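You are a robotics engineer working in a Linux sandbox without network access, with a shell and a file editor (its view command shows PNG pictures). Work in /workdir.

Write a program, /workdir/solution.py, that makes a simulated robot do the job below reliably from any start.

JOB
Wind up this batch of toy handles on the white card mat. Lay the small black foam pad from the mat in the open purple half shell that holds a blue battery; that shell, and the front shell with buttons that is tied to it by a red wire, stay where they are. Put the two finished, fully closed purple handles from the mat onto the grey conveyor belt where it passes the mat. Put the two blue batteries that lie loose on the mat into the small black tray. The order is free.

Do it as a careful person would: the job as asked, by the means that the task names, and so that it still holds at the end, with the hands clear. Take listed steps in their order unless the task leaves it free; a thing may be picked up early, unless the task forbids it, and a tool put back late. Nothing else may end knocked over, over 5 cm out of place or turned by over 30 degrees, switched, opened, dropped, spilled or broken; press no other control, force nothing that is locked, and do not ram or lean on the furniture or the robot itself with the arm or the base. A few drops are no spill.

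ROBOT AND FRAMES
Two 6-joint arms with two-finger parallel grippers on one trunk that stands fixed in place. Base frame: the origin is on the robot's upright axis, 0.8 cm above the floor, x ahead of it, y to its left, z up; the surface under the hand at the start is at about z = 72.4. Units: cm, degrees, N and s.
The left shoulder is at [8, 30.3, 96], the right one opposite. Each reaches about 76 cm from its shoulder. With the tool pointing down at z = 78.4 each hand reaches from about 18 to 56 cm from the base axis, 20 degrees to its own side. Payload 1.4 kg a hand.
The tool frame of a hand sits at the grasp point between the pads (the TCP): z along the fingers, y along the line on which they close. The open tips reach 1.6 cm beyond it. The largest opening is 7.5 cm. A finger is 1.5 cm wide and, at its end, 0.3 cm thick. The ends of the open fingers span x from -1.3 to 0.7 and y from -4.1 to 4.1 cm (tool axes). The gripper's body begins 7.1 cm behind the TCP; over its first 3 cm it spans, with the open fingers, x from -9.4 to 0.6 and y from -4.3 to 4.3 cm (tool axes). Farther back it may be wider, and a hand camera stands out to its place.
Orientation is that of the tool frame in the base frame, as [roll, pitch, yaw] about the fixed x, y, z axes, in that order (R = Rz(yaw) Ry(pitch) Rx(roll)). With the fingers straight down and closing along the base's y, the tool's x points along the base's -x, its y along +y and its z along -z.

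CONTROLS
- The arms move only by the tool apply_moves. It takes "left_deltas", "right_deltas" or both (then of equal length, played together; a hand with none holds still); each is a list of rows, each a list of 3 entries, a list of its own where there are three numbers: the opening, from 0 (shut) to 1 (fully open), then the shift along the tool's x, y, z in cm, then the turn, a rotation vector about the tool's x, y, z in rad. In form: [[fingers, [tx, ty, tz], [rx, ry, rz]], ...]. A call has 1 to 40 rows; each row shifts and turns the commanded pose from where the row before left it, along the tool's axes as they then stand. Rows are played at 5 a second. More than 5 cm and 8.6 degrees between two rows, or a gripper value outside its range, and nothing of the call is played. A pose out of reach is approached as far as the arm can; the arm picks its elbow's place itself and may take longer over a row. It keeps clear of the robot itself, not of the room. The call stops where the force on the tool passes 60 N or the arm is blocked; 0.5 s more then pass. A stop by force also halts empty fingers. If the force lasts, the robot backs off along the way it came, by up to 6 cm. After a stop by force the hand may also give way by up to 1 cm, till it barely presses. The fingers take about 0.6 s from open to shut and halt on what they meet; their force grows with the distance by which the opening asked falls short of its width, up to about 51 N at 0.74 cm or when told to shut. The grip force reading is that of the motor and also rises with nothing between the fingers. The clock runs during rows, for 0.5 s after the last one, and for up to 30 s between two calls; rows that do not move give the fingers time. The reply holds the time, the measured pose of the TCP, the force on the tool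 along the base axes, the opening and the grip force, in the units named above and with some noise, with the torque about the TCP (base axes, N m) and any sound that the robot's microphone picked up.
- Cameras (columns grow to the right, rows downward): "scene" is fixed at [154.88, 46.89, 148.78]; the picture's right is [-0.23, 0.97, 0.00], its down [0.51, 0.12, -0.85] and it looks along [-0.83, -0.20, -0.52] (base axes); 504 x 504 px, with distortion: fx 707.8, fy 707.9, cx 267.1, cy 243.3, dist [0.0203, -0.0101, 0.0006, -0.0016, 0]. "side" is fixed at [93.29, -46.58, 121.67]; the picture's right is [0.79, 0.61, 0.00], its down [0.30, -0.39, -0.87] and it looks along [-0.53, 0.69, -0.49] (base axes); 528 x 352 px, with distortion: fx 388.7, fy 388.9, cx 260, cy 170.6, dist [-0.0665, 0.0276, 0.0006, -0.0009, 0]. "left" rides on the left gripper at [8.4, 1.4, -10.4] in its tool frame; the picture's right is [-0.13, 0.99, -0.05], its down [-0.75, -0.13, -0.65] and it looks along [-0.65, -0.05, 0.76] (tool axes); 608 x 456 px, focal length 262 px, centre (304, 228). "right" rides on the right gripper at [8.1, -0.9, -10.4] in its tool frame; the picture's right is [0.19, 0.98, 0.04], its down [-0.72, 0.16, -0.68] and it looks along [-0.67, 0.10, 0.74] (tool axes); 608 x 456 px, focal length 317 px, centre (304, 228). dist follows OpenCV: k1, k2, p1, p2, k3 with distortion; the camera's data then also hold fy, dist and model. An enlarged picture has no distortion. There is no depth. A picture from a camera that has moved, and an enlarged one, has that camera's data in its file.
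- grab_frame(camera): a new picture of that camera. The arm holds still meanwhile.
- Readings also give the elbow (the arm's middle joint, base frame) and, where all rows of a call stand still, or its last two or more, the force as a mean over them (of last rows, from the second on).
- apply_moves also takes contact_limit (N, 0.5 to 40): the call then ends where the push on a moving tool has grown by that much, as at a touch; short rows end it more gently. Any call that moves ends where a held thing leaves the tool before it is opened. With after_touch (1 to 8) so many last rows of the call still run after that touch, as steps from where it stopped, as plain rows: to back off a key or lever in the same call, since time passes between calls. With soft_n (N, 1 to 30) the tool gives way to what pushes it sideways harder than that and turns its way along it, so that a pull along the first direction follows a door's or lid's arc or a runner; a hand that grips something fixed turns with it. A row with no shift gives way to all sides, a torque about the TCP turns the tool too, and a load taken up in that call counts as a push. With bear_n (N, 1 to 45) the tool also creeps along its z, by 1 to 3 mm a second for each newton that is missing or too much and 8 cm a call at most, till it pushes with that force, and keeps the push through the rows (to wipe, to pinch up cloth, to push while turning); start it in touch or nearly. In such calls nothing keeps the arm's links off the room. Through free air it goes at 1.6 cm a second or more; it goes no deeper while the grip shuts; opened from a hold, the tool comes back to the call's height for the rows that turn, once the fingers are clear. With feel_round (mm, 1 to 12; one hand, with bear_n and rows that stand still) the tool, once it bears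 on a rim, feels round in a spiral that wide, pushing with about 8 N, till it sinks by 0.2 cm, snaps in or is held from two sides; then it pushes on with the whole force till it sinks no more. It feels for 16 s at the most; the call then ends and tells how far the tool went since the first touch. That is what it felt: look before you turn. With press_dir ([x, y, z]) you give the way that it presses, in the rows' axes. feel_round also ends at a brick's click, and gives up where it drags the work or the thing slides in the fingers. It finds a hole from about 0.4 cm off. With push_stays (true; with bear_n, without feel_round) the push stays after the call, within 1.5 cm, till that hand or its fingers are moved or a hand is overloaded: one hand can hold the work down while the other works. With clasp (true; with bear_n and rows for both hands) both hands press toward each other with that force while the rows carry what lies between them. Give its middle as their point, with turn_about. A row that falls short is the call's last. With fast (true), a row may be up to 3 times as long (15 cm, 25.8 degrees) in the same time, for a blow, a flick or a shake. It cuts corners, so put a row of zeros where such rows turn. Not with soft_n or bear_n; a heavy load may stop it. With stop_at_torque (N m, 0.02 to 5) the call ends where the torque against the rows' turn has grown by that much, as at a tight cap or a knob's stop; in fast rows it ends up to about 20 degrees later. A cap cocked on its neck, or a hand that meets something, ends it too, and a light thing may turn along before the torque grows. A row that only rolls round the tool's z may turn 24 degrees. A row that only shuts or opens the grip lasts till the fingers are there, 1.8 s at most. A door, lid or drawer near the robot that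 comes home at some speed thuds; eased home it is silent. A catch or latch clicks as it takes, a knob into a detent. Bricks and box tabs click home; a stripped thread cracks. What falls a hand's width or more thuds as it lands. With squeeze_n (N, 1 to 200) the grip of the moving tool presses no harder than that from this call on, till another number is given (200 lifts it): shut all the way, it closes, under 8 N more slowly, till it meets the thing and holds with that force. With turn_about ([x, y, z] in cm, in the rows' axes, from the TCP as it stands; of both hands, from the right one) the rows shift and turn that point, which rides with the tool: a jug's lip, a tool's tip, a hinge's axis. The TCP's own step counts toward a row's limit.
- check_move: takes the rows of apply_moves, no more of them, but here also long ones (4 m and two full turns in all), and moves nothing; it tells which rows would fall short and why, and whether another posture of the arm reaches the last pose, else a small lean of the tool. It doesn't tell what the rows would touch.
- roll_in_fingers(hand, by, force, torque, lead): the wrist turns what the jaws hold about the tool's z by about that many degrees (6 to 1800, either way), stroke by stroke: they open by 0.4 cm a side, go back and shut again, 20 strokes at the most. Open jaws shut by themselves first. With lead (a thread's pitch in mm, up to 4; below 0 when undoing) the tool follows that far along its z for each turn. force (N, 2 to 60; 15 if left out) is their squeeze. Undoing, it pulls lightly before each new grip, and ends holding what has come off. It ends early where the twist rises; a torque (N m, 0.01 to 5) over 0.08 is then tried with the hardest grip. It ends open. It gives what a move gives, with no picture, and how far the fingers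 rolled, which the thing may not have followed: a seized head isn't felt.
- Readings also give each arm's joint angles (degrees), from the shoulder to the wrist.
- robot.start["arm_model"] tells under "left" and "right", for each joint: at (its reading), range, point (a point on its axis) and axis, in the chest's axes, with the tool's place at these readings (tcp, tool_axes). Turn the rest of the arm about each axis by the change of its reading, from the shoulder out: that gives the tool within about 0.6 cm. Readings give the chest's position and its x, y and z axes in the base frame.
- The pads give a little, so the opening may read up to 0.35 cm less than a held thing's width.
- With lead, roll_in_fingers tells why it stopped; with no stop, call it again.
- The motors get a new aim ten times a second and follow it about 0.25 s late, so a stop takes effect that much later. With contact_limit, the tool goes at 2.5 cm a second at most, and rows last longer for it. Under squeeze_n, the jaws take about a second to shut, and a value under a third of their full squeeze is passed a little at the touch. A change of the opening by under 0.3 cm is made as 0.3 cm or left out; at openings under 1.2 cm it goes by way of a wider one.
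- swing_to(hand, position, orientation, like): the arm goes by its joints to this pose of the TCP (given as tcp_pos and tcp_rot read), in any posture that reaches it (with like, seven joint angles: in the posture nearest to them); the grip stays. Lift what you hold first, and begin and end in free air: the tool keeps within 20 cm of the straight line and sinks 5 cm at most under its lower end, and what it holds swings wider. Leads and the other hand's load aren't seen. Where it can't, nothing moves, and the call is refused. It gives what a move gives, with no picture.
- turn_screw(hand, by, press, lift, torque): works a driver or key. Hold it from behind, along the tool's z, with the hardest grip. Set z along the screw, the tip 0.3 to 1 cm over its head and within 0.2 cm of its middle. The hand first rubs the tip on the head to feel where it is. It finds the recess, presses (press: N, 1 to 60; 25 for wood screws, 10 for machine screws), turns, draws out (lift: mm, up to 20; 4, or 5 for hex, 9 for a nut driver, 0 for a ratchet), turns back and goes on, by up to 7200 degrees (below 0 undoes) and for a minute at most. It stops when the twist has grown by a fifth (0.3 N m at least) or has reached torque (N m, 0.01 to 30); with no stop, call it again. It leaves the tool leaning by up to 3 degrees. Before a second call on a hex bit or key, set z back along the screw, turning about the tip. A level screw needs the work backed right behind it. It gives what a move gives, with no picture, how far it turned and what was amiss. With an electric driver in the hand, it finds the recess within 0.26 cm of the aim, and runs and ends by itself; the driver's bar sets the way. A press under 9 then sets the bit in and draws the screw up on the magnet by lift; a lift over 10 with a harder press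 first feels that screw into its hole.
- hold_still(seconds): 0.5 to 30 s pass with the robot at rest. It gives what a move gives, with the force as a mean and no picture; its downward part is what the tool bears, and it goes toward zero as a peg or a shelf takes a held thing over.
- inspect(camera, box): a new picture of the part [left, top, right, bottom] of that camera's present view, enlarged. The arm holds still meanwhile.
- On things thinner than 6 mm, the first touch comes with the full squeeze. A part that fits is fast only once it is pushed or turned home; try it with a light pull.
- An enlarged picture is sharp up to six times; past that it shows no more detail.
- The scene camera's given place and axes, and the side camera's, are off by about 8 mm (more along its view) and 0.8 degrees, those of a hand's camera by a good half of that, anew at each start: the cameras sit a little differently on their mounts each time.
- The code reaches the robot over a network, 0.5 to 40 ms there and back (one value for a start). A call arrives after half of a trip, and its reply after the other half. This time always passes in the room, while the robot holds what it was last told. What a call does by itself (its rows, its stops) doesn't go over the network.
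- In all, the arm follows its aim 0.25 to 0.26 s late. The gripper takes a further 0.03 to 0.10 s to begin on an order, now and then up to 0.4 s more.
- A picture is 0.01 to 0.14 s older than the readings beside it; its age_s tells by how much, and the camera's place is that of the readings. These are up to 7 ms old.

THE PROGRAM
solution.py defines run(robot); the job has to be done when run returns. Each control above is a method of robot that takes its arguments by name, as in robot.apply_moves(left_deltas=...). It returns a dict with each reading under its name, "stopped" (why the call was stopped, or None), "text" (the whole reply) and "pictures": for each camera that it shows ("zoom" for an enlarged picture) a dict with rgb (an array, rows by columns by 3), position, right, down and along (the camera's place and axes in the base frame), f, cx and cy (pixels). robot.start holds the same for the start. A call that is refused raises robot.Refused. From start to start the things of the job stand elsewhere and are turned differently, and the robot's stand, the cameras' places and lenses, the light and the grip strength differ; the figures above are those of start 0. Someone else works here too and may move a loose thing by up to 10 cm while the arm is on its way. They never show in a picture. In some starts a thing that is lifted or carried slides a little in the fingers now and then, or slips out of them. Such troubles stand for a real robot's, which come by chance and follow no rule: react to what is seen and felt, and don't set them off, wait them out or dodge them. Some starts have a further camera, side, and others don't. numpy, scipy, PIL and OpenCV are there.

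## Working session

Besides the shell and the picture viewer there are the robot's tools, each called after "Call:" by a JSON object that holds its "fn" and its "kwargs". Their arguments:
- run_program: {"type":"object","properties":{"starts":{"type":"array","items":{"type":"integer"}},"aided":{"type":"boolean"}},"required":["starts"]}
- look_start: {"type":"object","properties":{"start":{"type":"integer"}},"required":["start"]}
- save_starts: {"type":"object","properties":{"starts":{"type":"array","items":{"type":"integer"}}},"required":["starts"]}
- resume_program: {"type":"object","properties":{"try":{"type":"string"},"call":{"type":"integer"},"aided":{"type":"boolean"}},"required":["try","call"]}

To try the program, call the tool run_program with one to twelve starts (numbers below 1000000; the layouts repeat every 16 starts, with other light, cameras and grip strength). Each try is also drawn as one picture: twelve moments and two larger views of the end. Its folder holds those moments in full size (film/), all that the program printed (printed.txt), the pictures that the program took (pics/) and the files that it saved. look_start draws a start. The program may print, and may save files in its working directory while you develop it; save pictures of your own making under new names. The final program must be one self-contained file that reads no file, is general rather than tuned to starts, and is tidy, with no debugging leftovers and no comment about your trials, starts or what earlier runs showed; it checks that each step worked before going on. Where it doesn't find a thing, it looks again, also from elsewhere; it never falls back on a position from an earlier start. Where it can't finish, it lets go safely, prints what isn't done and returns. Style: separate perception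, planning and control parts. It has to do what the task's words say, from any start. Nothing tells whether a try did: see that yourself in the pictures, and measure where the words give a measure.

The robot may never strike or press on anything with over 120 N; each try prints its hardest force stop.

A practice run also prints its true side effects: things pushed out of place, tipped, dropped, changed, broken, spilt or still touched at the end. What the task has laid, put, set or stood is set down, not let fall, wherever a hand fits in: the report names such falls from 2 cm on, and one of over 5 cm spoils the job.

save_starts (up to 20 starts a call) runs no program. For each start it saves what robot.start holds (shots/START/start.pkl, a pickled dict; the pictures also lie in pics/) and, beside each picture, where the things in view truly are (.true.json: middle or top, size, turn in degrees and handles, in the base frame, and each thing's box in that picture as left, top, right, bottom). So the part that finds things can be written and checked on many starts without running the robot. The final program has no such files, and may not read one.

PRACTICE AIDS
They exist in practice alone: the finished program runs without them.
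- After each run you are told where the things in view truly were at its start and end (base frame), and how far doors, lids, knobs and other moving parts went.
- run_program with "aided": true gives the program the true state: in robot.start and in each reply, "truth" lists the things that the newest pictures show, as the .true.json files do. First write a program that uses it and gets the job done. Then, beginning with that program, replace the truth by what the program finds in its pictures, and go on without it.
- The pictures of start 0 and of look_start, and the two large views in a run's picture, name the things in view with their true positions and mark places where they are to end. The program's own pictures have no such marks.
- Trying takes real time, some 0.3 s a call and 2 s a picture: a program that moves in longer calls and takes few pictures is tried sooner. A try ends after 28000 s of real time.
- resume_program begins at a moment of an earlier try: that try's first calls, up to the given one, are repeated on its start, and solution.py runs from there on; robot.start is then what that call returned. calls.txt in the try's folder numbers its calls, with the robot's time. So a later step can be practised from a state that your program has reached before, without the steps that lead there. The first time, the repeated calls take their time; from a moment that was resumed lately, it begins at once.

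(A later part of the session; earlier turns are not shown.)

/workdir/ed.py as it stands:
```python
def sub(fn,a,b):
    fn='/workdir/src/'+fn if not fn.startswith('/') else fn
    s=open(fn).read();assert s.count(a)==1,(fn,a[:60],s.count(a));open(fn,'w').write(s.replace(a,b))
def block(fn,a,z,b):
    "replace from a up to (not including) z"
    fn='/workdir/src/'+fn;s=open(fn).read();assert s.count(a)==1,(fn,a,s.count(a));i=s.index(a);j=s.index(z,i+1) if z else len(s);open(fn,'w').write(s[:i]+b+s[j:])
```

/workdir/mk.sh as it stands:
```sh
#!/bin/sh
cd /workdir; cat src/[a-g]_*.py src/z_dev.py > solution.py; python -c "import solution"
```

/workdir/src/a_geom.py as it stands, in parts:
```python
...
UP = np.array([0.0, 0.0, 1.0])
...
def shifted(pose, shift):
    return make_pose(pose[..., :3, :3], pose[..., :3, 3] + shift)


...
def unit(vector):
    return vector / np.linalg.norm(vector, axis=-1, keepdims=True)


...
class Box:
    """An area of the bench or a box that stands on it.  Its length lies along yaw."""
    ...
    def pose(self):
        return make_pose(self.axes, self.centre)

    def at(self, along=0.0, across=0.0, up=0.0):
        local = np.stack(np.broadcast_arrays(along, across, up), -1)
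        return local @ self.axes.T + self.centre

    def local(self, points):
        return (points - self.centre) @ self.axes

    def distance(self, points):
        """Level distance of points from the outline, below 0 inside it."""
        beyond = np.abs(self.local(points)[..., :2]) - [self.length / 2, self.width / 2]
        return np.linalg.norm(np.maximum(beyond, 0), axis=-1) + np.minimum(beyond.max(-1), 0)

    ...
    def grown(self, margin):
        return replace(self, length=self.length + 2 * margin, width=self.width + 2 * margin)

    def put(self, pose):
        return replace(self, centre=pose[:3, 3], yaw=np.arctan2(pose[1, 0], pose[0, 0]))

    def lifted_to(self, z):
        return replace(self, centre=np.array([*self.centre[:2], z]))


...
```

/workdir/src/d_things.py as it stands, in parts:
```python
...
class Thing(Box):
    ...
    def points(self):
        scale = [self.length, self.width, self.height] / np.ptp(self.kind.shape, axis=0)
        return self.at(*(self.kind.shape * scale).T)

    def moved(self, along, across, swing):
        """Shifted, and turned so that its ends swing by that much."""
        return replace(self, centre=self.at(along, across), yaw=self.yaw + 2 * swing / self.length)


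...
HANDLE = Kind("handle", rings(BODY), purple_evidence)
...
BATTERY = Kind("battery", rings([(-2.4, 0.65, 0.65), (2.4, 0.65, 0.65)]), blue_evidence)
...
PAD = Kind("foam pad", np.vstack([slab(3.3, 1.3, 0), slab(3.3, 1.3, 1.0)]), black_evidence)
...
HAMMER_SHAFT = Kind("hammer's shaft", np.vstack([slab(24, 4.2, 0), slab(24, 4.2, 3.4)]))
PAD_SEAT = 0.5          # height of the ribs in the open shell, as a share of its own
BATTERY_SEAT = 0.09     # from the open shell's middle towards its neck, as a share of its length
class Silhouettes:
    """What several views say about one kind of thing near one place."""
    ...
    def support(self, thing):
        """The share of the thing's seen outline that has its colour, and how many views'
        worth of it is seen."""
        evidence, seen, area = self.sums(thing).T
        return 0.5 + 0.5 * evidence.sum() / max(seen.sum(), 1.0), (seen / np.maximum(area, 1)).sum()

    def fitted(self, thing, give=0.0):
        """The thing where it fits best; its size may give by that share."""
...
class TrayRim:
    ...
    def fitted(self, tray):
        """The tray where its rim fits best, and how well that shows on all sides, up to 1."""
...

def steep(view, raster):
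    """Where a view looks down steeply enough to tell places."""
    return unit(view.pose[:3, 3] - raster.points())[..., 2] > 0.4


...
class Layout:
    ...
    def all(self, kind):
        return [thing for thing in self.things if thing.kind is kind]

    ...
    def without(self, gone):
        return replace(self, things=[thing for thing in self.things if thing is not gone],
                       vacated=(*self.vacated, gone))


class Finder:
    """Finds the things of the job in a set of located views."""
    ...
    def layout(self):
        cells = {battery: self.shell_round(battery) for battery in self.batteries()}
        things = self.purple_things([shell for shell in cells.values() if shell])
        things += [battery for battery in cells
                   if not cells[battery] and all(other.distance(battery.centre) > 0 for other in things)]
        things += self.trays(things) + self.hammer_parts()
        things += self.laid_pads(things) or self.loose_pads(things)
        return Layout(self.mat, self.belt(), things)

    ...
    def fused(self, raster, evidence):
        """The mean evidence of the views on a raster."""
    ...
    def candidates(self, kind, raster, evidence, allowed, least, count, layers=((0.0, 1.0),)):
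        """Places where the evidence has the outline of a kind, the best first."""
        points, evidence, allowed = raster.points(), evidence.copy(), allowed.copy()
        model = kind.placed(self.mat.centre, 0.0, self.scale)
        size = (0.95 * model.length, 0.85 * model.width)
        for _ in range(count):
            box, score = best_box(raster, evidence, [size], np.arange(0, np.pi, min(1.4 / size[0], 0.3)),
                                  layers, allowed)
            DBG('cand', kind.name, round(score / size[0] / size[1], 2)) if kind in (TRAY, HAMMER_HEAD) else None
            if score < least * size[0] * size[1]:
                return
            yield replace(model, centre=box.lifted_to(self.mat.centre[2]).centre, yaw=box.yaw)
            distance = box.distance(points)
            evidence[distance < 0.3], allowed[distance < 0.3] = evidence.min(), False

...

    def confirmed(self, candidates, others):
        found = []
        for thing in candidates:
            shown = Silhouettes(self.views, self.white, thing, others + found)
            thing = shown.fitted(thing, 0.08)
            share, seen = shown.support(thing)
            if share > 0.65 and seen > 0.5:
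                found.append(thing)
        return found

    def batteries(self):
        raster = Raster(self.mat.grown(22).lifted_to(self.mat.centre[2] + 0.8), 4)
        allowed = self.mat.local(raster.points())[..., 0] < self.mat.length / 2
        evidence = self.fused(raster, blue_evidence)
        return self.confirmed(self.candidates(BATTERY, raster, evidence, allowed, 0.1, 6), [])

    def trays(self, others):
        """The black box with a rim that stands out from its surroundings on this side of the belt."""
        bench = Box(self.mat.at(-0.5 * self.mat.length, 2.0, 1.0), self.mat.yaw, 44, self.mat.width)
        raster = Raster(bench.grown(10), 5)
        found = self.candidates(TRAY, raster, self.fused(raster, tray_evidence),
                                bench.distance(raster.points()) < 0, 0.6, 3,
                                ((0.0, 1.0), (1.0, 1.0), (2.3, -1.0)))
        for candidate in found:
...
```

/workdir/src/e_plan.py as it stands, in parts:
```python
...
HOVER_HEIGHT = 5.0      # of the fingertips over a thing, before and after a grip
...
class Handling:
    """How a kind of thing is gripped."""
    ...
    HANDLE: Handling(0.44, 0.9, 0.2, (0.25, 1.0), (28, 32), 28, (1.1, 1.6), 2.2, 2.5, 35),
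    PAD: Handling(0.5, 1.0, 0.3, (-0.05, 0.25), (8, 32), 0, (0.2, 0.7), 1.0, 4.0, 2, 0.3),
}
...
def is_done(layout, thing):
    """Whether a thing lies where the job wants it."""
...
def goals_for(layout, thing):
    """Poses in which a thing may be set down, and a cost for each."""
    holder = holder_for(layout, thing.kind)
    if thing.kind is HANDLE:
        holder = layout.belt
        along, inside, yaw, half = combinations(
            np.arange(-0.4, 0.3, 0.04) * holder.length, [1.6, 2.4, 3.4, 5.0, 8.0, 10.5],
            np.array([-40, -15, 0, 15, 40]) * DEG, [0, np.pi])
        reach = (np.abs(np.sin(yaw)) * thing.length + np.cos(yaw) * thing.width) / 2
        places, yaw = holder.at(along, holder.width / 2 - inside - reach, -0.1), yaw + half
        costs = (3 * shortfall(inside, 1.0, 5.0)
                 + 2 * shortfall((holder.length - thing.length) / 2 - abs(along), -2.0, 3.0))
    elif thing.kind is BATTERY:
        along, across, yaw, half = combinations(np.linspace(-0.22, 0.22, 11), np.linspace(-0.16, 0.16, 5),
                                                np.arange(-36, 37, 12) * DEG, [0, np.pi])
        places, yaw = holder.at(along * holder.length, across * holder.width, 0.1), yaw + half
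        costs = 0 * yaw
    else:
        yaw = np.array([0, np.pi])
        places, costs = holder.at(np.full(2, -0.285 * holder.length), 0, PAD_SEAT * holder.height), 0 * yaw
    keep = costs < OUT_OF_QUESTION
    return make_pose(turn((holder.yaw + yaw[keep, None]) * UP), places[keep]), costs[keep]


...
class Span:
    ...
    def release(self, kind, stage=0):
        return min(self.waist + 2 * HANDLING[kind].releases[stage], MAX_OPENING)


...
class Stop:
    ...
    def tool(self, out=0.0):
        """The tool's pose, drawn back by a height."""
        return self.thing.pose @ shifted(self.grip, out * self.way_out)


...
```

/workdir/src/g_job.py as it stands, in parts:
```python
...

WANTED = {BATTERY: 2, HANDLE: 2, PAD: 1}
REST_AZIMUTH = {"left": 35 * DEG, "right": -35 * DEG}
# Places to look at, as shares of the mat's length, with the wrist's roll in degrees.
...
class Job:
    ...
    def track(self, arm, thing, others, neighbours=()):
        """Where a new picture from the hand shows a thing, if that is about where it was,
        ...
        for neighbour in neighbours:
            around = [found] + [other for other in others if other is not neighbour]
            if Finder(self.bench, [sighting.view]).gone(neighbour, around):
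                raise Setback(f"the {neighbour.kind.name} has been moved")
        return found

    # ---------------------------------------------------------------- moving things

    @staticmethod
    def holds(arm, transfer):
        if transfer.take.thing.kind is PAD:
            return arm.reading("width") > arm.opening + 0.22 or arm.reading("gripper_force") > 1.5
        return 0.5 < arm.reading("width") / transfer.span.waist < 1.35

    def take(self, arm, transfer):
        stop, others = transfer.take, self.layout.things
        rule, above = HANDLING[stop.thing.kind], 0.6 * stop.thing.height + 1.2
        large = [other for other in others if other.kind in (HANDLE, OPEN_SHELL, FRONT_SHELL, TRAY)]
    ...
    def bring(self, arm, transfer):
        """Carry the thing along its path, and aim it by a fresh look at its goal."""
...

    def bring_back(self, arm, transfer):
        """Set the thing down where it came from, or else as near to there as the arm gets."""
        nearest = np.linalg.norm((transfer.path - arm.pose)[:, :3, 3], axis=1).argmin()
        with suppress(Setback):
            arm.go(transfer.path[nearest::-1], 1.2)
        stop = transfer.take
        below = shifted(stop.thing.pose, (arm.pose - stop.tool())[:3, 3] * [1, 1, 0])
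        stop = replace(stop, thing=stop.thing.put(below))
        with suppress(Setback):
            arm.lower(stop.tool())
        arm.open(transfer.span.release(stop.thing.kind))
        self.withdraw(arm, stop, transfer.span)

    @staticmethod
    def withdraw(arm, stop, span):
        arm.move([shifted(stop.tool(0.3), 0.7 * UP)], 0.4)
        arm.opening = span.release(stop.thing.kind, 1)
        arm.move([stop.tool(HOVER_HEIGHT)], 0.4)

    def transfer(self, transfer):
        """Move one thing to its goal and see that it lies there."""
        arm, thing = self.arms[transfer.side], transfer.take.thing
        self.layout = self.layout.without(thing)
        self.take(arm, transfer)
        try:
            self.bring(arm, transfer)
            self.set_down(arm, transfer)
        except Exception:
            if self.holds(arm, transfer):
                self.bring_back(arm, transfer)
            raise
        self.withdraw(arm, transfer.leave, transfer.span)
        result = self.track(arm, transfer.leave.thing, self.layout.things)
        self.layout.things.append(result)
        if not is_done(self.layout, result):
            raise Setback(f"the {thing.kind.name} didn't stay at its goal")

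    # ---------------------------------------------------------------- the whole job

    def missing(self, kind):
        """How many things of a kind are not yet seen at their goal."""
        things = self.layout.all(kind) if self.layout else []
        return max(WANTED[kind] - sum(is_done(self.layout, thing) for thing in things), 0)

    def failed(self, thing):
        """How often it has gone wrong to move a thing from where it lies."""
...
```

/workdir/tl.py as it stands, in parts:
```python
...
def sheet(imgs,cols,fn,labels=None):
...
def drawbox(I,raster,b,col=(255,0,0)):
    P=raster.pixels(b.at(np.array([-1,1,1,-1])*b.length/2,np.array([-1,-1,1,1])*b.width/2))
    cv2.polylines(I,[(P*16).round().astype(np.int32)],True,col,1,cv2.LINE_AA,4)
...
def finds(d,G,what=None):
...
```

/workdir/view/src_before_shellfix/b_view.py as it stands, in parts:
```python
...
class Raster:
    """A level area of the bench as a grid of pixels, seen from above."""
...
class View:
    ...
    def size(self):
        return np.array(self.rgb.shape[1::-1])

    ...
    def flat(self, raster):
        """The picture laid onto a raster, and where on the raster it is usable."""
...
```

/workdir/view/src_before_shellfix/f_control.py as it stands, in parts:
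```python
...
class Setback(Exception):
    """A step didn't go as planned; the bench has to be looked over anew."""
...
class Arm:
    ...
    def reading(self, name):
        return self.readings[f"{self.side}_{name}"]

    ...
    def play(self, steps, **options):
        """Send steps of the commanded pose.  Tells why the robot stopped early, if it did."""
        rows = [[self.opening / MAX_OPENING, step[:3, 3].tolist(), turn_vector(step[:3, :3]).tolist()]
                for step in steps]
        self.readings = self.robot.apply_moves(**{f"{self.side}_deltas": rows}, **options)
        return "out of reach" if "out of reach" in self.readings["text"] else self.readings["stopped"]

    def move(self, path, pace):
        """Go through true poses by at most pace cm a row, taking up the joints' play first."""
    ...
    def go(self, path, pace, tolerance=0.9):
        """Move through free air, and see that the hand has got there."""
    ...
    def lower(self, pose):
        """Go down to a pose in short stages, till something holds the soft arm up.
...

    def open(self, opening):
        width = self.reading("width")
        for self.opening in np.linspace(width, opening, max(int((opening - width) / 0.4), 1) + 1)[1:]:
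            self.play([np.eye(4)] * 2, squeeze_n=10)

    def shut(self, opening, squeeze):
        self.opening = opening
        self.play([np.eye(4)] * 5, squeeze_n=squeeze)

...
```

View /workdir/view/s.png

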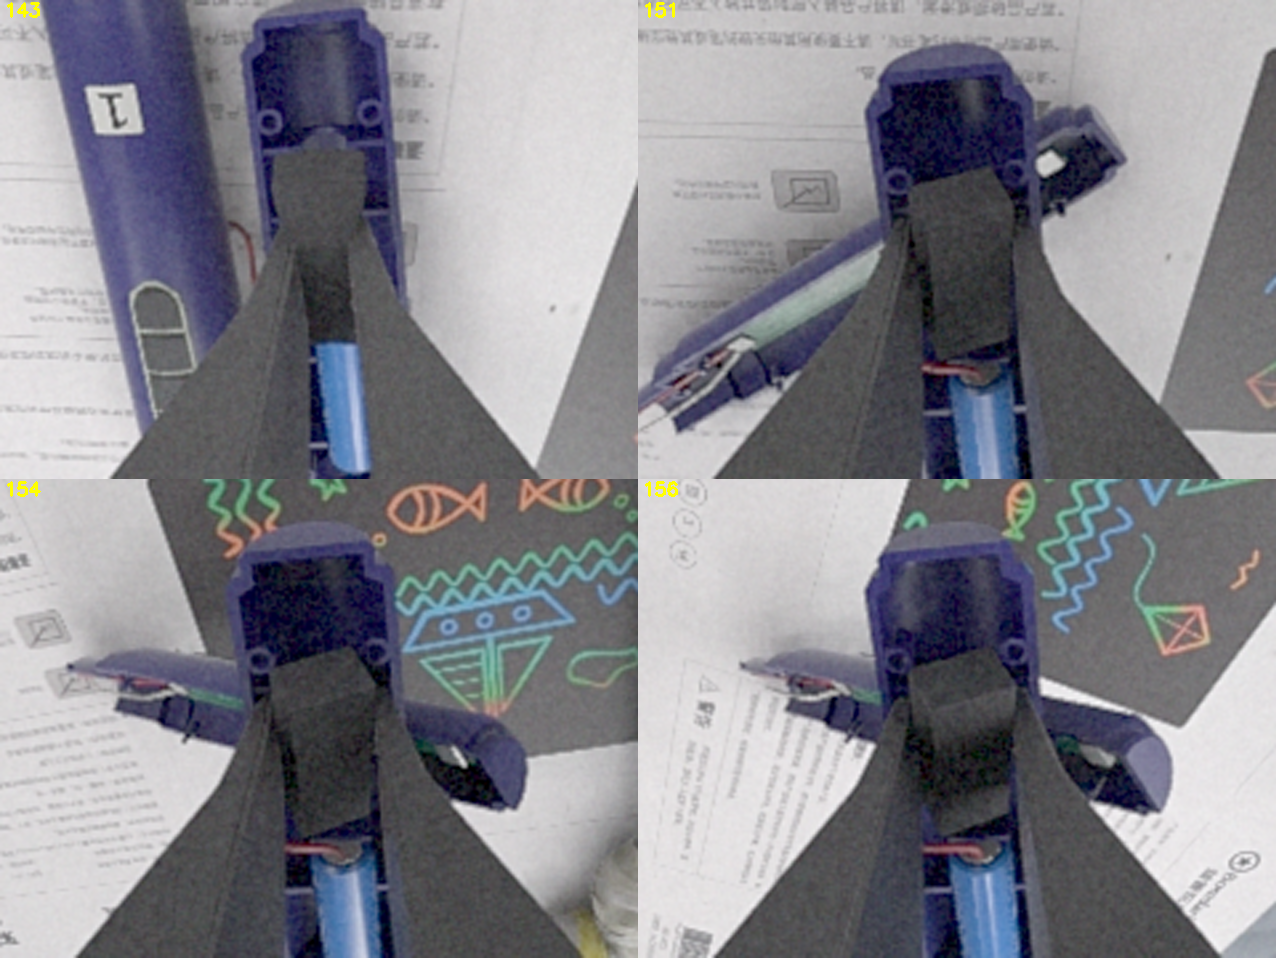

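```bash
cd /workdir && python - <<'E'
from ed import *
block('g_job.py','''    @staticmethod
    def set_down(arm, transfer):''','    # ---------------------------------------------------------------- the whole job','''    def bring_back(self, arm, transfer):
        """Set the thing down where it came from, or else as near to there as the arm gets."""
        nearest = np.linalg.norm((transfer.path - arm.pose)[:, :3, 3], axis=1).argmin()
        with suppress(Setback):
            arm.go(transfer.path[nearest::-1], 1.2)
        stop = transfer.take
        below = shifted(stop.thing.pose, (arm.pose - stop.tool())[:3, 3] * [1, 1, 0])
        self.set_down(arm, replace(stop, thing=stop.thing.put(below)), transfer.span)

    @staticmethod
    def set_down(arm, stop, span):
        """Lower the thing, let go and draw back.  Fingers that can't open on after a short rise
        have jammed in the holder and taken it along: that is put down and left with a narrower opening."""
        opening = span.release(stop.thing.kind)
        for rise in (0.7, 1.1, 1.6):
            with suppress(Setback):
                arm.lower(stop.tool())
            arm.open(opening)
            arm.move([shifted(stop.tool(0.3), rise * UP)], 0.4)
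            if arm.open(span.release(stop.thing.kind, 1)):
                break
            opening = arm.reading("width") - 0.35
        else:
            arm.open(opening)
        arm.move([stop.tool(HOVER_HEIGHT)], 0.4)

    def transfer(self, transfer):
        """Move one thing to its goal and see that it lies there."""
        arm, thing = self.arms[transfer.side], transfer.take.thing
        self.layout = self.layout.without(thing)
        self.take(arm, transfer)
        try:
            self.bring(arm, transfer)
        except Exception:
            if self.holds(arm, transfer):
                self.bring_back(arm, transfer)
            raise
        self.set_down(arm, transfer.leave, transfer.span)
        result = self.track(arm, transfer.leave.thing, self.layout.things)
        self.layout.things.append(result)
        if not is_done(self.layout, result):
            raise Setback(f"the {thing.kind.name} didn't stay at its goal")

''')
block('f_control.py','    def open(self, opening):','    def shut(self','''    def open(self, opening):
        """Open the fingers gently.  Tells whether they got that far."""
        width = self.reading("width")
        for self.opening in np.linspace(width, opening, max(int((opening - width) / 0.4), 1) + 1)[1:]:
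            self.play([np.eye(4)] * 2, squeeze_n=10)
        return self.reading("width") > opening - 0.25

''')
sub('d_things.py','PAD_SEAT = 0.5 ','PAD_SEAT = 0.6 ')
sub('e_plan.py','PAD: Handling(0.5, 1.0, 0.3, (-0.05, 0.25), (8, 32), 0, (0.2, 0.7),','PAD: Handling(0.5, 0.96, 0.3, (-0.05, 0.25), (8, 32), 0, (0.11, 0.7),')
sub('e_plan.py','''        yaw = np.array([0, np.pi])
        places, costs = holder.at(np.full(2, -0.285 * holder.length), 0, PAD_SEAT * holder.height), 0 * yaw
''','''        yaw, costs = np.array([0, np.pi]), np.zeros(2)
        places = holder.at(np.full(2, -0.285 * holder.length), 0, PAD_SEAT * holder.height + 0.1)
''')
E
./mk.sh
for d in 5000 5012 5003 5007; do echo == $d; grep -n "PLAN\|^track handle\|laid pad\|LAYOUT\|track pad\|track open" runs/024_start$d/dbg.txt | grep -v battery | cut -c1-150 | sed 's/ ha\[[0-9. ,-]*\] ha\[[0-9. ,-]*\] fo/ fo/' | tail -n +2; done
```

```text
== 5000
31:LAYOUT ha[-18.3, -13.3] ha[-14.0, 13.4] fr[-7.6, 0.2] op[-3.2, -0.5] ba[-13.0, 1.6] ba[-17.1, -6.5] tr[-34.1, 7.7] ha[18.8, -19.2] ha[20.3, -5.0] f
84:PLAN handle left a-16>-23 b-8 span0 m9 @6.5,6.9,0 c3.9 lift2.5 [55.41  6.01 82.43] [65.94 31.45 82.13]
87:track handle 0.99 1.0 [0.07 0.01 0.  ] 0
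90:track handle 1.0 1.0 [-0.12  0.5   0.  ] 0
108:track handle 1.0 0.92 [-1.8   2.38  0.  ] 2
130:laid pad -0.89 -2.85
131:LAYOUT ha[6.2, -27.7]* ha[-14.0, 13.4] fr[-7.6, 0.5] op[-3.2, -0.6] ba[-33.6, 6.1]* ba[-33.9, 10.3]* tr[-34.1, 7.7] ha[18.8, -19.2] ha[20.3, -5.0]
132:PLAN handle left a16>30 b0 span0 m8 @-15.2,6.9,0 c3.2 lift3.5 [28.52  8.57 82.43] [66.97  9.82 82.13]
135:track handle 0.98 1.0 [0.08 0.01 0.  ] 0
138:track handle 0.99 1.0 [0.15 0.01 0.  ] 0
157:track handle 0.9 1.0 [ 0.65 -1.25  0.  ] -2
158:PLAN foam pad left a-0>-0 b0 span0 m21 @-5.1,-0.0,0 c1.2 lift4.0 [45.38 33.32 82.43] [36.72 19.41 83.49]
161:track pad 0.78 [-0.01  0.03  0.  ]
164:track pad 0.62 [0.01 0.09 0.  ]
171:track open shell 0.92 0.22 [-0.01  0.08  0.  ] 1
181:laid pad 0.77 -5.55
203:laid pad 0.89 -5.5
204:LAYOUT ha[6.4, -27.7]* ha[-15.7, -25.6]* fr[-7.6, 0.1] op[-3.2, -0.5] ba[-33.5, 6.0]* ba[-33.8, 10.4]* tr[-34.1, 7.6] ha[19.2, -19.2] ha[20.1, -4.
== 5012
31:LAYOUT ha[-19.4, -12.4] ha[-14.2, 13.6] fr[-7.8, 0.2] op[-3.1, -0.0] ba[-22.1, -4.2] ba[-17.9, 5.8] tr[-33.2, -1.2] ha[19.7, -18.5] ha[21.5, -3.7] 
81:PLAN handle left a20>34 b0 span0 m8 @4.5,6.9,0 c4.7 lift2.5 [51.35 56.08 83.98] [44.57 82.52 83.68]
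84:track handle 0.99 0.93 [-0.37  0.    0.  ] 0
87:track handle 0.99 0.93 [ 0.03 -0.02  0.  ] 0
105:track handle 0.82 0.87 [ 0.48 -0.48  0.  ] 3
106:PLAN handle left a20>34 b0 span0 m9 @-15.8,7.0,0 c3.1 lift3.5 [28.86 42.07 83.98] [58.5  67.77 83.68]
109:track handle 0.99 0.92 [-0.13  0.01  0.  ] -1
112:track handle 1.02 0.9 [-0.05 -0.03  0.  ] 0
130:track handle 0.98 0.95 [ 0.45 -2.38  0.  ] -3
152:laid pad -0.82 -2.9
153:LAYOUT ha[-15.3, -28.0]* ha[5.5, -25.7]* fr[-7.8, 0.1] op[-3.1, 0.0] ba[-33.5, -3.4]* ba[-32.3, 0.9]* tr[-33.2, -1.2] ha[19.7, -18.5] ha[21.5, -3.
154:PLAN foam pad left a-0>-0 b0 span0 m15 @-5.1,-0.0,0 c0.9 lift4.0 [25.55 72.48 83.98] [27.92 55.45 85.05]
157:track pad 0.84 [-0.08  0.09  0.  ]
160:track pad 0.67 [-0.01 -0.09  0.  ]
168:track open shell 0.82 0.31 [ 0.4  -0.08  0.  ] -2
177:laid pad 0.77 -5.1
199:laid pad 0.88 -4.6
200:LAYOUT ha[-15.3, -28.0]* ha[5.3, -25.7]* fr[-7.8, -0.1] op[-3.1, -0.2] ba[-33.7, -3.5]* ba[-32.5, 1.0]* tr[-33.0, -1.0] ha[19.7, -18.5] ha[21.5, -
== 5003
31:LAYOUT ha[-20.5, -14.6] ha[-15.1, 13.9] fr[-8.0, 0.2] op[-3.6, -0.4] ba[-20.7, -4.2] ba[-15.7, -9.6] tr[-33.1, 0.8] ha[18.8, -19.0] ha[21.0, -4.5] 
81:PLAN handle right a-24>-45 b-8 span0 m7 @-17.8,5.3,-0 c13.7 lift2.5 [ 63.21 -17.25  84.64] [ 71.94 -15.6   84.34]
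84:track handle 0.97 0.9 [-0.25 -0.02  0.  ] 0
87:track handle 0.96 0.91 [0.08 0.02 0.  ] 0
105:track handle 0.84 0.88 [-0.19  0.79  0.  ] -2
106:PLAN handle left a-24>-52 b-16 span0 m8 @2.2,3.5,-0 c10.2 lift4.0 [35.33 -9.06 84.64] [72.8   4.48 84.34]
110:track handle 0.98 0.95 [0.35 0.09 0.  ] 0
113:track handle 0.98 0.97 [-0.07 -0.02  0.  ] 0
134:track handle 0.91 0.78 [-0.91  1.08  0.  ] 3
135:PLAN foam pad left a4>4 b-24 span0 m11 @-5.0,-0.0,-0 c3.4 lift4.0 [56.5  13.47 84.64] [45.71  0.87 85.69]
138:track pad 0.28 [-0.39  0.44  0.  ]
159:laid pad -0.92 -1.05
160:LAYOUT ha[3.8, -23.0]* ha[-18.0, -23.6]* fr[-8.0, -0.1] op[-3.6, -0.1] ba[-33.5, 0.6]* tr[-33.0, 0.9] fo[9.5, -4.9]
161:PLAN foam pad left a4>4 b-24 span0 m11 @-5.0,-0.0,-0 c5.7 lift4.0 [56.5  13.5  84.64] [45.47  0.85 85.67]
164:track pad 0.43 [-0.05  0.4   0.  ]
167:track pad 0.49 [-0.3  -0.35  0.  ]
176:track open shell 0.96 0.34 [ 0.49 -0.03  0.  ] 0
186:laid pad 0.77 -4.95
208:laid pad 0.84 -5.05
209:LAYOUT ha[3.8, -23.0]* ha[-18.1, -23.6]* fr[-8.1, 0.2] op[-3.6, -0.4] ba[-33.6, -1.5]* ba[-33.4, 3.4]* tr[-33.1, 0.8] ha[19.2, -19.0] ha[20.8, -4.
== 5007
31:LAYOUT ha[-14.7, 16.7] ha[-15.6, -13.9] fr[-7.7, 0.5] op[-3.2, -0.3] ba[-19.0, 7.7] ba[-15.5, -6.0] tr[-33.5, -1.9] ha[19.5, -18.3] ha[20.2, -3.9] 
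81:PLAN handle left a-16>-23 b8 span0 m8 @-15.3,6.9,0 c3.0 lift2.5 [53.97 11.93 83.16] [64.75 12.2  82.86]
85:track handle 0.98 0.99 [-0.28 -0.02  0.  ] 0
88:track handle 0.78 0.99 [0.04 0.02 0.  ] 0
107:track handle 1.0 1.0 [-0.2   0.33  0.  ] -1
108:PLAN handle left a16>23 b8 span0 m9 @6.6,9.2,-15 c2.5 lift3.5 [23.29 12.32 83.16] [67.49 34.03 82.86]
111:track handle 0.98 0.97 [-0.27 -0.11  0.  ] 1
114:track handle 0.97 0.95 [ 0.34 -0.    0.  ] 0
132:track handle 0.85 0.99 [-0.37 -0.27  0.  ] 0
133:PLAN foam pad left a-0>-0 b0 span0 m26 @-4.9,-0.0,0 c1.2 lift4.0 [44.24 37.02 83.16] [35.23 23.43 84.18]
136:track pad 0.69 [-0.09 -0.    0.  ]
139:track pad 0.76 [0.13 0.01 0.  ]
146:track open shell 0.89 0.34 [-0.17 -0.01  0.  ] 1
156:laid pad 0.77 -5.3
177:laid pad 0.93 -5.1
178:LAYOUT ha[5.7, -28.0]* ha[-15.7, -24.4]* fr[-7.7, 0.6] op[-3.3, -0.0] ba[-33.7, -1.5]* tr[-33.6, -1.9] fo[-4.0, 5.1
199:laid pad 0.91 -5.0
200:LAYOUT ha[5.7, -27.9]* ha[-15.5, -24.4]* fr[-7.7, 0.3] op[-3.3, -0.2] ba[-33.8, -1.9]* tr[-33.6, -1.9] fo[-3.9, 4.8
222:laid pad 0.92 -5.15
223:LAYOUT ha[6.0, -28.0]* ha[-15.6, -24.4]* fr[-7.7, 0.4] op[-3.3, -0.3] ba[-33.8, 0.5]* ba[-33.8, -4.0]* tr[-33.6, -1.9] ha[19.5, -18.3] ha[20.7, -4
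```

```bash
cd /workdir && python - <<'E'
from ed import *
block('d_things.py','    def batteries(self):','    def trays(self','''    def batteries(self):
        """The blue rods.  What passes for one may be the halves of two that lie end to end."""
        raster = Raster(self.mat.grown(22).lifted_to(self.mat.centre[2] + 0.8), 4)
        allowed = self.mat.local(raster.points())[..., 0] < self.mat.length / 2
        evidence = self.fused(raster, blue_evidence)
        found = self.confirmed(self.candidates(BATTERY, raster, evidence, allowed, 0.1, 6), [])
        for rod in found[:]:
            others = [other for other in found if other is not rod]
            pair = self.confirmed([rod.moved(end * rod.length, 0, 0) for end in (-0.5, 0.5)], others)
            if len(pair) == 2:
                found = others + pair
        return found

''')
E
./mk.sh; cat tk.py | head -30; grep LAYOUT runs/017_start31/dbg.txt | cut -c1-170; export OMP_NUM_THREADS=1 OPENBLAS_NUM_THREADS=1; (python t43.py 024_start500[0237] > view/a.txt 2>&1 &  python t43.py 017_start28 017_start31 024_start501 024_start5005 020_start1003 > view/b.txt 2>&1; wait); cat view/a.txt view/b.txt; python tk.py "foam pad" 6 024
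```

```text
# tk.py KIND N PATS... : re-run tracking on recorded pictures, show the N worst
import sys,time;from tl import *
import solution as G
G.DBG=lambda *a: None
kind,N=sys.argv[1],int(sys.argv[2]);R=[]
for pat in sys.argv[3:]:
  for d in sorted(glob.glob(f'runs/{pat}*')):
    seenp=set()
    for r in finds(d,G,'track'):
        if not r.thing.kind.name.startswith(kind): continue
        key=tuple(np.round(r.views[0].pose[:3,3]/1.5))
        if key in seenp: continue
        seenp.add(key)
        S=G.Silhouettes(r.views,r.white,r.thing,r.things);f=S.fitted(r.thing);sh,seen=S.support(f)
        v=r.views[0];ra=G.Raster(S.raster.area,300/S.raster.area.width);rgb,ok=v.flat(ra)
        ev=cv2.resize(np.float32(r.thing.kind.evidence(G.Colours(*v.flat(S.raster),r.white),10)),ra.size)
        a=u8(255*(np.clip(rgb,0,255)/255)**.7);b=u8(np.dstack([127+127*ev*ok]*3))
        for I in(a,b):
            for t,c in((r.thing,(255,0,0)),(f,(0,255,0))): cv2.polylines(I,[cv2.convexHull(ra.cast(v.pose[:3,3],t.points()).astype(np.int32))],True,c,1)
        R.append((sh,f"{d[5:8]}_{d.split('start')[1]}#{r.n} {sh:.2f}",np.hstack([a,b])))
R.sort(key=lambda x:x[0]);print(np.array([x[0] for x in R]));R=R[:N]
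sheet([x[2] for x in R],max(1,1450//R[0][2].shape[1]),'view/s.png',[x[1] for x in R])
LAYOUT ha[-15.1, 16.4] ha[-15.2, -14.1] fr[-7.5, 0.1] op[-3.2, -0.1] ba[-18.9, 7.5] ba[-15.3, -6.1] ba[13.9, -0.1] tr[-33.3, -2.2] ha[19.3, -17.7] ha[20.3, -3.2] fo[9.8, 
LAYOUT ha[6.8, -24.3]* ha[-15.2, -24.4]* fr[-7.5, 0.3] op[-3.1, -0.4] ba[-33.6, 0.9]* ba[-33.3, -4.4]* ba[13.8, 0.1] tr[-33.4, -2.2] ha[19.3, -17.7] ha[20.3, -3.2] fo[-3.
024_start5000 1.0 1.39 0.78 000|210|221
024_start5002 1.0 1.34 0.74 000|221
024_start5003 1.0 1.04 0.85 000|220|221
024_start5007 1.0 1.31 0.83 000|121 battery=1#168|121 battery=1#192|221
017_start28 1.0 1.16 0.83 000|000|120 battery=1#185|121
017_start31 1.0 1.29 0.8 000 battery=3#27|221 battery=3#153
020_start1003 1.0 0.98 0.78 000|221|221
024_start5005 1.0 1.24 0.85 000|221
024_start5012 1.0 1.23 0.78 000|220|221
024_start5015 1.0 1.4 0.57 000|221
[0.75 0.93 0.95 0.96 0.96 0.96 0.96 0.96 0.97 0.98 0.98 0.98 0.99 0.99 0.99 0.99 0.99 0.99 0.99 0.99 0.99 1.   1.   1.  ]
```

```bash
cd /workdir && cat > t46.py <<'E'
# battery candidates: shares + pictures. args: RUN:index
import sys; from tl import *; import solution as G
I=[];N=[]
for a in sys.argv[1:]:
    d,i=a.split(':');r=list(finds('runs/'+d,G,'layout'))[int(i)];F=G.Finder(r,r.views)
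    B=F.batteries()
    for b in B:
        S=G.Silhouettes(r.views,r.white,b,[o for o in B if o is not b]);print(a,r.mat.local(b.centre)[:2],np.round(S.support(b),2),round(b.length/4.8/F.scale,2))
    b=B[-1];ra=G.Raster(G.Box(b.centre+[0,0,.7],b.yaw,14,8),26)
    for end in(-.5,.5):
        g=b.moved(end*b.length,0,0);S=G.Silhouettes(r.views,r.white,g,[]);f=S.fitted(g,.08);print('   half',b.local(f.centre)[:2],round((f.yaw-b.yaw)/G.DEG),np.round(S.support(f),2))
    v=max(r.views,key=lambda v:G.unit(v.pose[:3,3]-b.centre)[2]*v.flat(ra)[1].mean());A=u8(255*(v.flat(ra)[0]/255)**.6);E=u8(np.dstack([127+127*F.fused(ra,G.blue_evidence)]*3));drawbox(E,ra,b)
    I+=[A,E];N+=[a[9:]]*2
sheet(I,4,'view/s.png',N)
E
export OMP_NUM_THREADS=1; python t46.py 024_start5007:1 017_start31:0
```

```text
024_start5007:1 [-33.74  -1.48] [0.95 4.65] 1.08
024_start5007:1 [-2.93 -1.99] [0.86 6.86] 1.08
   half [-0.53  0.02] -1 [0.81 6.9 ]
   half [ 0.59 -0.09] -2 [0.83 6.79]
017_start31:0 [-2.63 -2.04] [0.91 7.22] 1.08
017_start31:0 [-18.92   7.47] [0.93 7.  ] 0.98
017_start31:0 [-15.27  -6.14] [0.89 7.22] 0.95
017_start31:0 [13.9  -0.08] [0.66 5.  ] 0.98
   half [-0.45 -0.03] 1 [0.68 5.  ]
   half [2.28 0.02] 2 [0.53 5.  ]
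```

View /workdir/view/s.png

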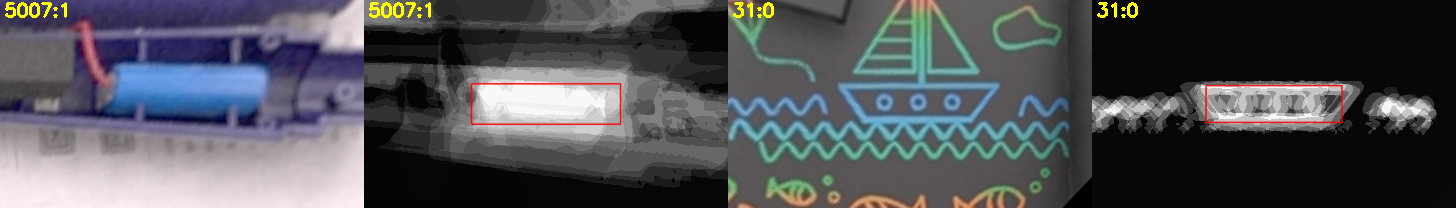

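```bash
cd /workdir && export OMP_NUM_THREADS=1; sed -i 's/b=B\[-1\];/b=min(B,key=lambda b:r.mat.local(b.centre)[0]);/' t46.py; python t46.py 024_start5007:1 024_start5007:2 > view/a.txt & cd /workdir; cat > t47.py <<'E'
import sys; from tl import *; import solution as G
A=[]
for d in sorted(sum((glob.glob(f'runs/{p}*') for p in sys.argv[1:]),[])):
    for r in list(finds(d,G,'layout'))[:2]:
        F=G.Finder(r,r.views);ra=G.Raster(F.mat.grown(22).lifted_to(F.mat.centre[2]+.8),4);al=F.mat.local(ra.points())[...,0]<F.mat.length/2;B=[]
        for c in F.candidates(G.BATTERY,ra,F.fused(ra,G.blue_evidence),al,.1,6):
            S=G.Silhouettes(r.views,r.white,c,B);b=S.fitted(c,.08);sh=S.support(b)[0];B+=[b]*int(sh>.65);A.append((round(sh,2),d[5:],r.n,F.mat.local(b.centre)[:2].round().tolist()))
print(len(A),*sorted(A)[:14],sep='\n')
E
OMP_NUM_THREADS=1 python t47.py 014 016 017 019 02; wait; cat view/a.txt
```

```text
210
(np.float64(0.39), '016_start39', 158, [-35.0, 11.0])
(np.float64(0.39), '024_start5015', 172, [-36.0, 11.0])
(np.float64(0.42), '024_start5005', 172, [-34.0, 0.0])
(np.float64(0.43), '014_start30', 31, [-4.0, -2.0])
(np.float64(0.43), '017_start31', 27, [-2.0, -2.0])
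(np.float64(0.43), '017_start31', 153, [-2.0, -2.0])
(np.float64(0.44), '017_start38', 158, [-5.0, -3.0])
(np.float64(0.44), '024_start5003', 149, [-5.0, -3.0])
(np.float64(0.44), '024_start5006', 176, [19.0, 35.0])
(np.float64(0.46), '016_start39', 158, [-5.0, -3.0])
(np.float64(0.46), '024_start5012', 136, [-4.0, -3.0])
(np.float64(0.47), '017_start38', 30, [-5.0, -5.0])
(np.float64(0.48), '014_start22', 117, [-4.0, -3.0])
(np.float64(0.49), '014_start22', 32, [-4.0, -4.0])
024_start5007:1 [-33.74  -1.48] [0.95 4.65] 1.08
024_start5007:1 [-2.93 -1.99] [0.86 6.86] 1.08
   half [-0.84 -0.17] 1 [0.94 4.51]
   half [ 1.78 -0.  ] 18 [0.91 4.77]
024_start5007:2 [-33.79  -1.87] [0.94 3.99] 1.08
024_start5007:2 [-2.83 -1.8 ] [0.89 7.22] 1.08
   half [-0.97 -0.16] 2 [0.92 3.93]
   half [0.65 0.15] 3 [0.9 4. ]
```

View /workdir/view/s.png

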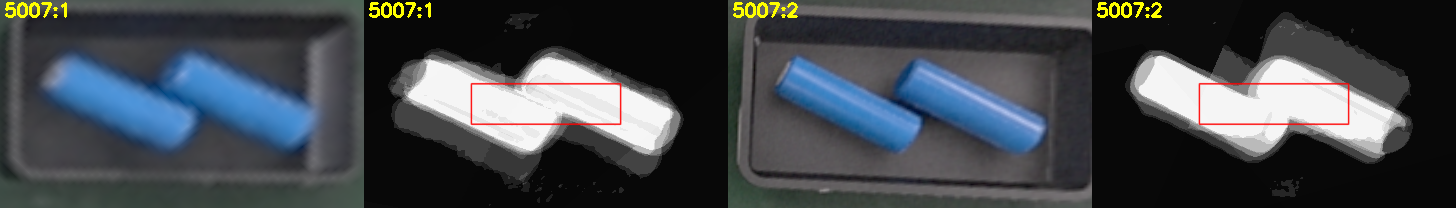

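```bash
cd /workdir && python - <<'E'
from ed import *
block('d_things.py','    def batteries(self):','    def trays(self','''    def batteries(self):
        """The blue rods; of two that touch, each is told by its free sides and end."""
        raster = Raster(self.mat.grown(22).lifted_to(self.mat.centre[2] + 0.8), 5)
        allowed = self.mat.local(raster.points())[..., 0] < self.mat.length / 2
        found = self.candidates(BATTERY, raster, self.fused(raster, blue_evidence), allowed, 0.3, 7,
                                ((0.0, 1.4), (0.7, -0.4)))
        return self.confirmed(found, [])

''')
sub('d_things.py','np.arange(0, np.pi, min(1.4 / size[0], 0.3))','np.arange(0, np.pi, min(1.4 / size[0], 0.2))')
E
./mk.sh; cat > t47.py <<'E'
import sys; from tl import *; import solution as G
A=[];X=[];S0=G.Silhouettes.support;got=[]
def sup(s,t):
    r=S0(s,t);got.append((r[0],t));return r
G.Silhouettes.support=sup
for d in sorted(sum((glob.glob(f'runs/{p}*') for p in sys.argv[1:]),[])):
    for r in list(finds(d,G,'layout'))[:4]:
        F=G.Finder(r,r.views);got.clear();B=F.batteries();g=sorted(got,key=lambda x:-x[0])
        f=lambda x:(round(float(x[0]),2),d[6:8]+d[14:],r.n,F.mat.local(x[1].centre)[:2].round().tolist())
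        A+=map(f,g[:3]);X+=map(f,g[3:])
        if len(B)!=3: print(d,r.n,len(B))
print(len(A),sorted(A)[:7],sorted(X)[-5:],sep='\n')
E
export OMP_NUM_THREADS=1 OPENBLAS_NUM_THREADS=1; (python t47.py 014 016 017 > view/a.txt 2>&1 &  python t47.py 019 020 021 023 024_start500[02357] 024_start501 > view/b.txt 2>&1; wait); cat view/a.txt view/b.txt
```

```text
runs/017_start28 185 2
runs/017_start31 27 4
runs/017_start31 153 4
135
[(0.58, '1728', 185, [-37.0, -4.0]), (0.65, '1422', 117, [-33.0, -2.0]), (0.69, '1417', 156, [-30.0, -1.0]), (0.71, '1728', 230, [-37.0, -4.0]), (0.75, '1421', 155, [-31.0, 8.0]), (0.79, '1639', 158, [-35.0, 11.0]), (0.82, '1423', 177, [1.0, -22.0])]
[(0.58, '1421', 155, [-31.0, 12.0]), (0.63, '1422', 117, [-33.0, -5.0]), (0.64, '1422', 117, [-32.0, -5.0]), (0.66, '1731', 27, [14.0, -0.0]), (0.69, '1731', 153, [14.0, 0.0])]
runs/020_start2517 169 4
runs/023_start131 206 4
runs/024_start5005 172 2
126
[(0.58, '245005', 172, [-34.0, 0.0]), (0.65, '202517', 169, [-30.0, 12.0]), (0.67, '245007', 192, [-34.0, -4.0]), (0.74, '201003', 29, [-16.0, -10.0]), (0.74, '23131', 206, [-31.0, -4.0]), (0.75, '201003', 210, [-33.0, 4.0]), (0.77, '245012', 136, [-34.0, -4.0])]
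[(0.56, '245005', 172, [-32.0, -4.0]), (0.57, '245007', 192, [-34.0, 1.0]), (0.58, '245005', 172, [-34.0, 0.0]), (0.65, '202517', 169, [-30.0, 11.0]), (0.66, '23131', 206, [-30.0, -3.0])]
```

```bash
cd /workdir && python - <<'E'
from ed import *
block('d_things.py','    def confirmed(self, candidates, others):','    def trays(self','''    def confirmed(self, candidates, others):
        """The candidates that the views bear out, the surest first."""
        shares = {}
        for thing in candidates:
            shown = Silhouettes(self.views, self.white, thing, others + list(shares))
            thing = shown.fitted(thing, 0.08)
            share, seen = shown.support(thing)
            if share > 0.65 and seen > 0.5:
                shares[thing] = share
        return sorted(shares, key=shares.get, reverse=True)

    def batteries(self):
        raster = Raster(self.mat.grown(22).lifted_to(self.mat.centre[2] + 0.8), 4)
        points, evidence = raster.points(), self.fused(raster, blue_evidence)
        allowed = self.mat.local(points)[..., 0] < self.mat.length / 2
        rods = []
        for rod in self.candidates(BATTERY, raster, evidence, allowed, 0.1, 6):
            near = rod.distance(points) < rod.length
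            rods += [part for part in parted(rod, points[near], evidence[near])
                     if all(other.distance(part.centre) > 0 for other in rods)]
        return self.confirmed(rods, [])

''')
sub('d_things.py','def steep(view, raster):','''def parted(rod, points, evidence):
    """What passes for one rod may be parts of two that touch.  Gives the two that best cover
    the evidence at the points, or the one if that covers nearly as much."""
    guesses = [replace(rod, centre=np.r_[point[:2], rod.centre[2]], yaw=yaw)
               for point in points[evidence > 0.3][::3] for yaw in np.arange(0, np.pi, 0.2)] + [rod]
    covers = np.float32([guess.distance(points) < 0 for guess in guesses])
    alone = covers @ evidence
    together = alone + alone[:, None] - 2 * covers @ covers.T
    first, second = np.unravel_index(together.argmax(), together.shape)
    if together.max() < alone.max() + 0.4 * covers[-1].sum():
        return [rod]
    return [guesses[first], guesses[second], rod][:2 + (covers[[first, second]] @ covers[-1]).sum().clip(0, 1).astype(int).__xor__(1)]


def steep(view, raster):''')
sub('d_things.py','''    if together.max() < alone.max() + 0.4 * covers[-1].sum():
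        return [rod]
    return [guesses[first], guesses[second], rod][:2 + (covers[[first, second]] @ covers[-1]).sum().clip(0, 1).astype(int).__xor__(1)]
''','''    both_meet_it = (covers[[first, second]] @ covers[-1]).all()
    gain = (together.max() - alone.max()) / covers[-1].sum()
    return [guesses[first], guesses[second]] if both_meet_it and gain > 0.4 else [rod]
''')
sub('d_things.py','''        things += [battery for battery in cells
                   if not cells[battery] and all(other.distance(battery.centre) > 0 for other in things)]
''','''        things += [battery for battery in cells if not cells[battery]
                   and all(other.distance(battery.centre) > 0 for other in things)][:WANTED[BATTERY]]
''')
sub('g_job.py','WANTED = {BATTERY: 2, HANDLE: 2, PAD: 1}\n','')
sub('d_things.py','PAD_SEAT = 0.6 ','WANTED = {BATTERY: 2, HANDLE: 2, PAD: 1}\nPAD_SEAT = 0.6 ')
E
./mk.sh; export OMP_NUM_THREADS=1 OPENBLAS_NUM_THREADS=1; time (python t47.py 014 016 017 > view/a.txt 2>&1 &  python t47.py 019 020 021 023 024_start500[02357] 024_start501 > view/b.txt 2>&1; wait); cat view/a.txt view/b.txt
```

```text
runs/017_start28 185 2
runs/017_start28 230 2
runs/017_start31 27 4
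runs/017_start31 153 4
135
[(0.55, '1728', 185, [-35.0, -2.0]), (0.58, '1728', 230, [-35.0, -1.0]), (0.82, '1417', 156, [-30.0, -3.0]), (0.82, '1423', 177, [1.0, -22.0]), (0.84, '1424', 35, [-13.0, 2.0]), (0.84, '1424', 167, [-3.0, -2.0]), (0.84, '1726', 155, [-28.0, -0.0])]
[(0.47, '1422', 32, [-2.0, -3.0]), (0.47, '1422', 117, [-4.0, -3.0]), (0.53, '1422', 187, [15.0, 0.0]), (0.66, '1731', 27, [14.0, -0.0]), (0.71, '1731', 153, [14.0, 0.0])]
runs/024_start5005 172 2
126
[(0.59, '245005', 172, [-34.0, 0.0]), (0.74, '201003', 29, [-16.0, -10.0]), (0.74, '201003', 210, [-33.0, 4.0]), (0.77, '245003', 199, [-33.0, 3.0]), (0.78, '201003', 210, [-34.0, -2.0]), (0.78, '245003', 30, [-16.0, -10.0]), (0.78, '245003', 149, [-33.0, 3.0])]
[(0.46, '21115', 29, [-3.0, -3.0]), (0.46, '21115', 55, [-2.0, -2.0]), (0.47, '21115', 136, [-3.0, -2.0]), (0.48, '21114', 29, [-4.0, -2.0]), (0.59, '245005', 172, [-34.0, 0.0])]
real	1m14.707s
user	2m12.241s
sys	0m3.234s
```

```bash
cd /workdir; export OMP_NUM_THREADS=1; python t46.py 024_start5005:1 020_start1003:2
```

```text
024_start5005:1 [-33.01  -1.55] [0.9  5.56] 1.08
024_start5005:1 [-3.15 -2.17] [0.82 5.53] 1.08
   half [-1.18  0.13] -7 [0.9  5.61]
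   half [ 0.58 -0.03] -1 [0.87 5.51]
020_start1003:2 [-3.15 -2.21] [0.87 6.34] 1.08
020_start1003:2 [-33.51  -1.75] [0.77 3.39] 1.03
020_start1003:2 [-33.11   3.8 ] [0.75 3.73] 1.0
   half [-0.43 -0.01] -1 [0.75 3.36]
   half [2.24 0.27] 9 [0.78 3.5 ]
```

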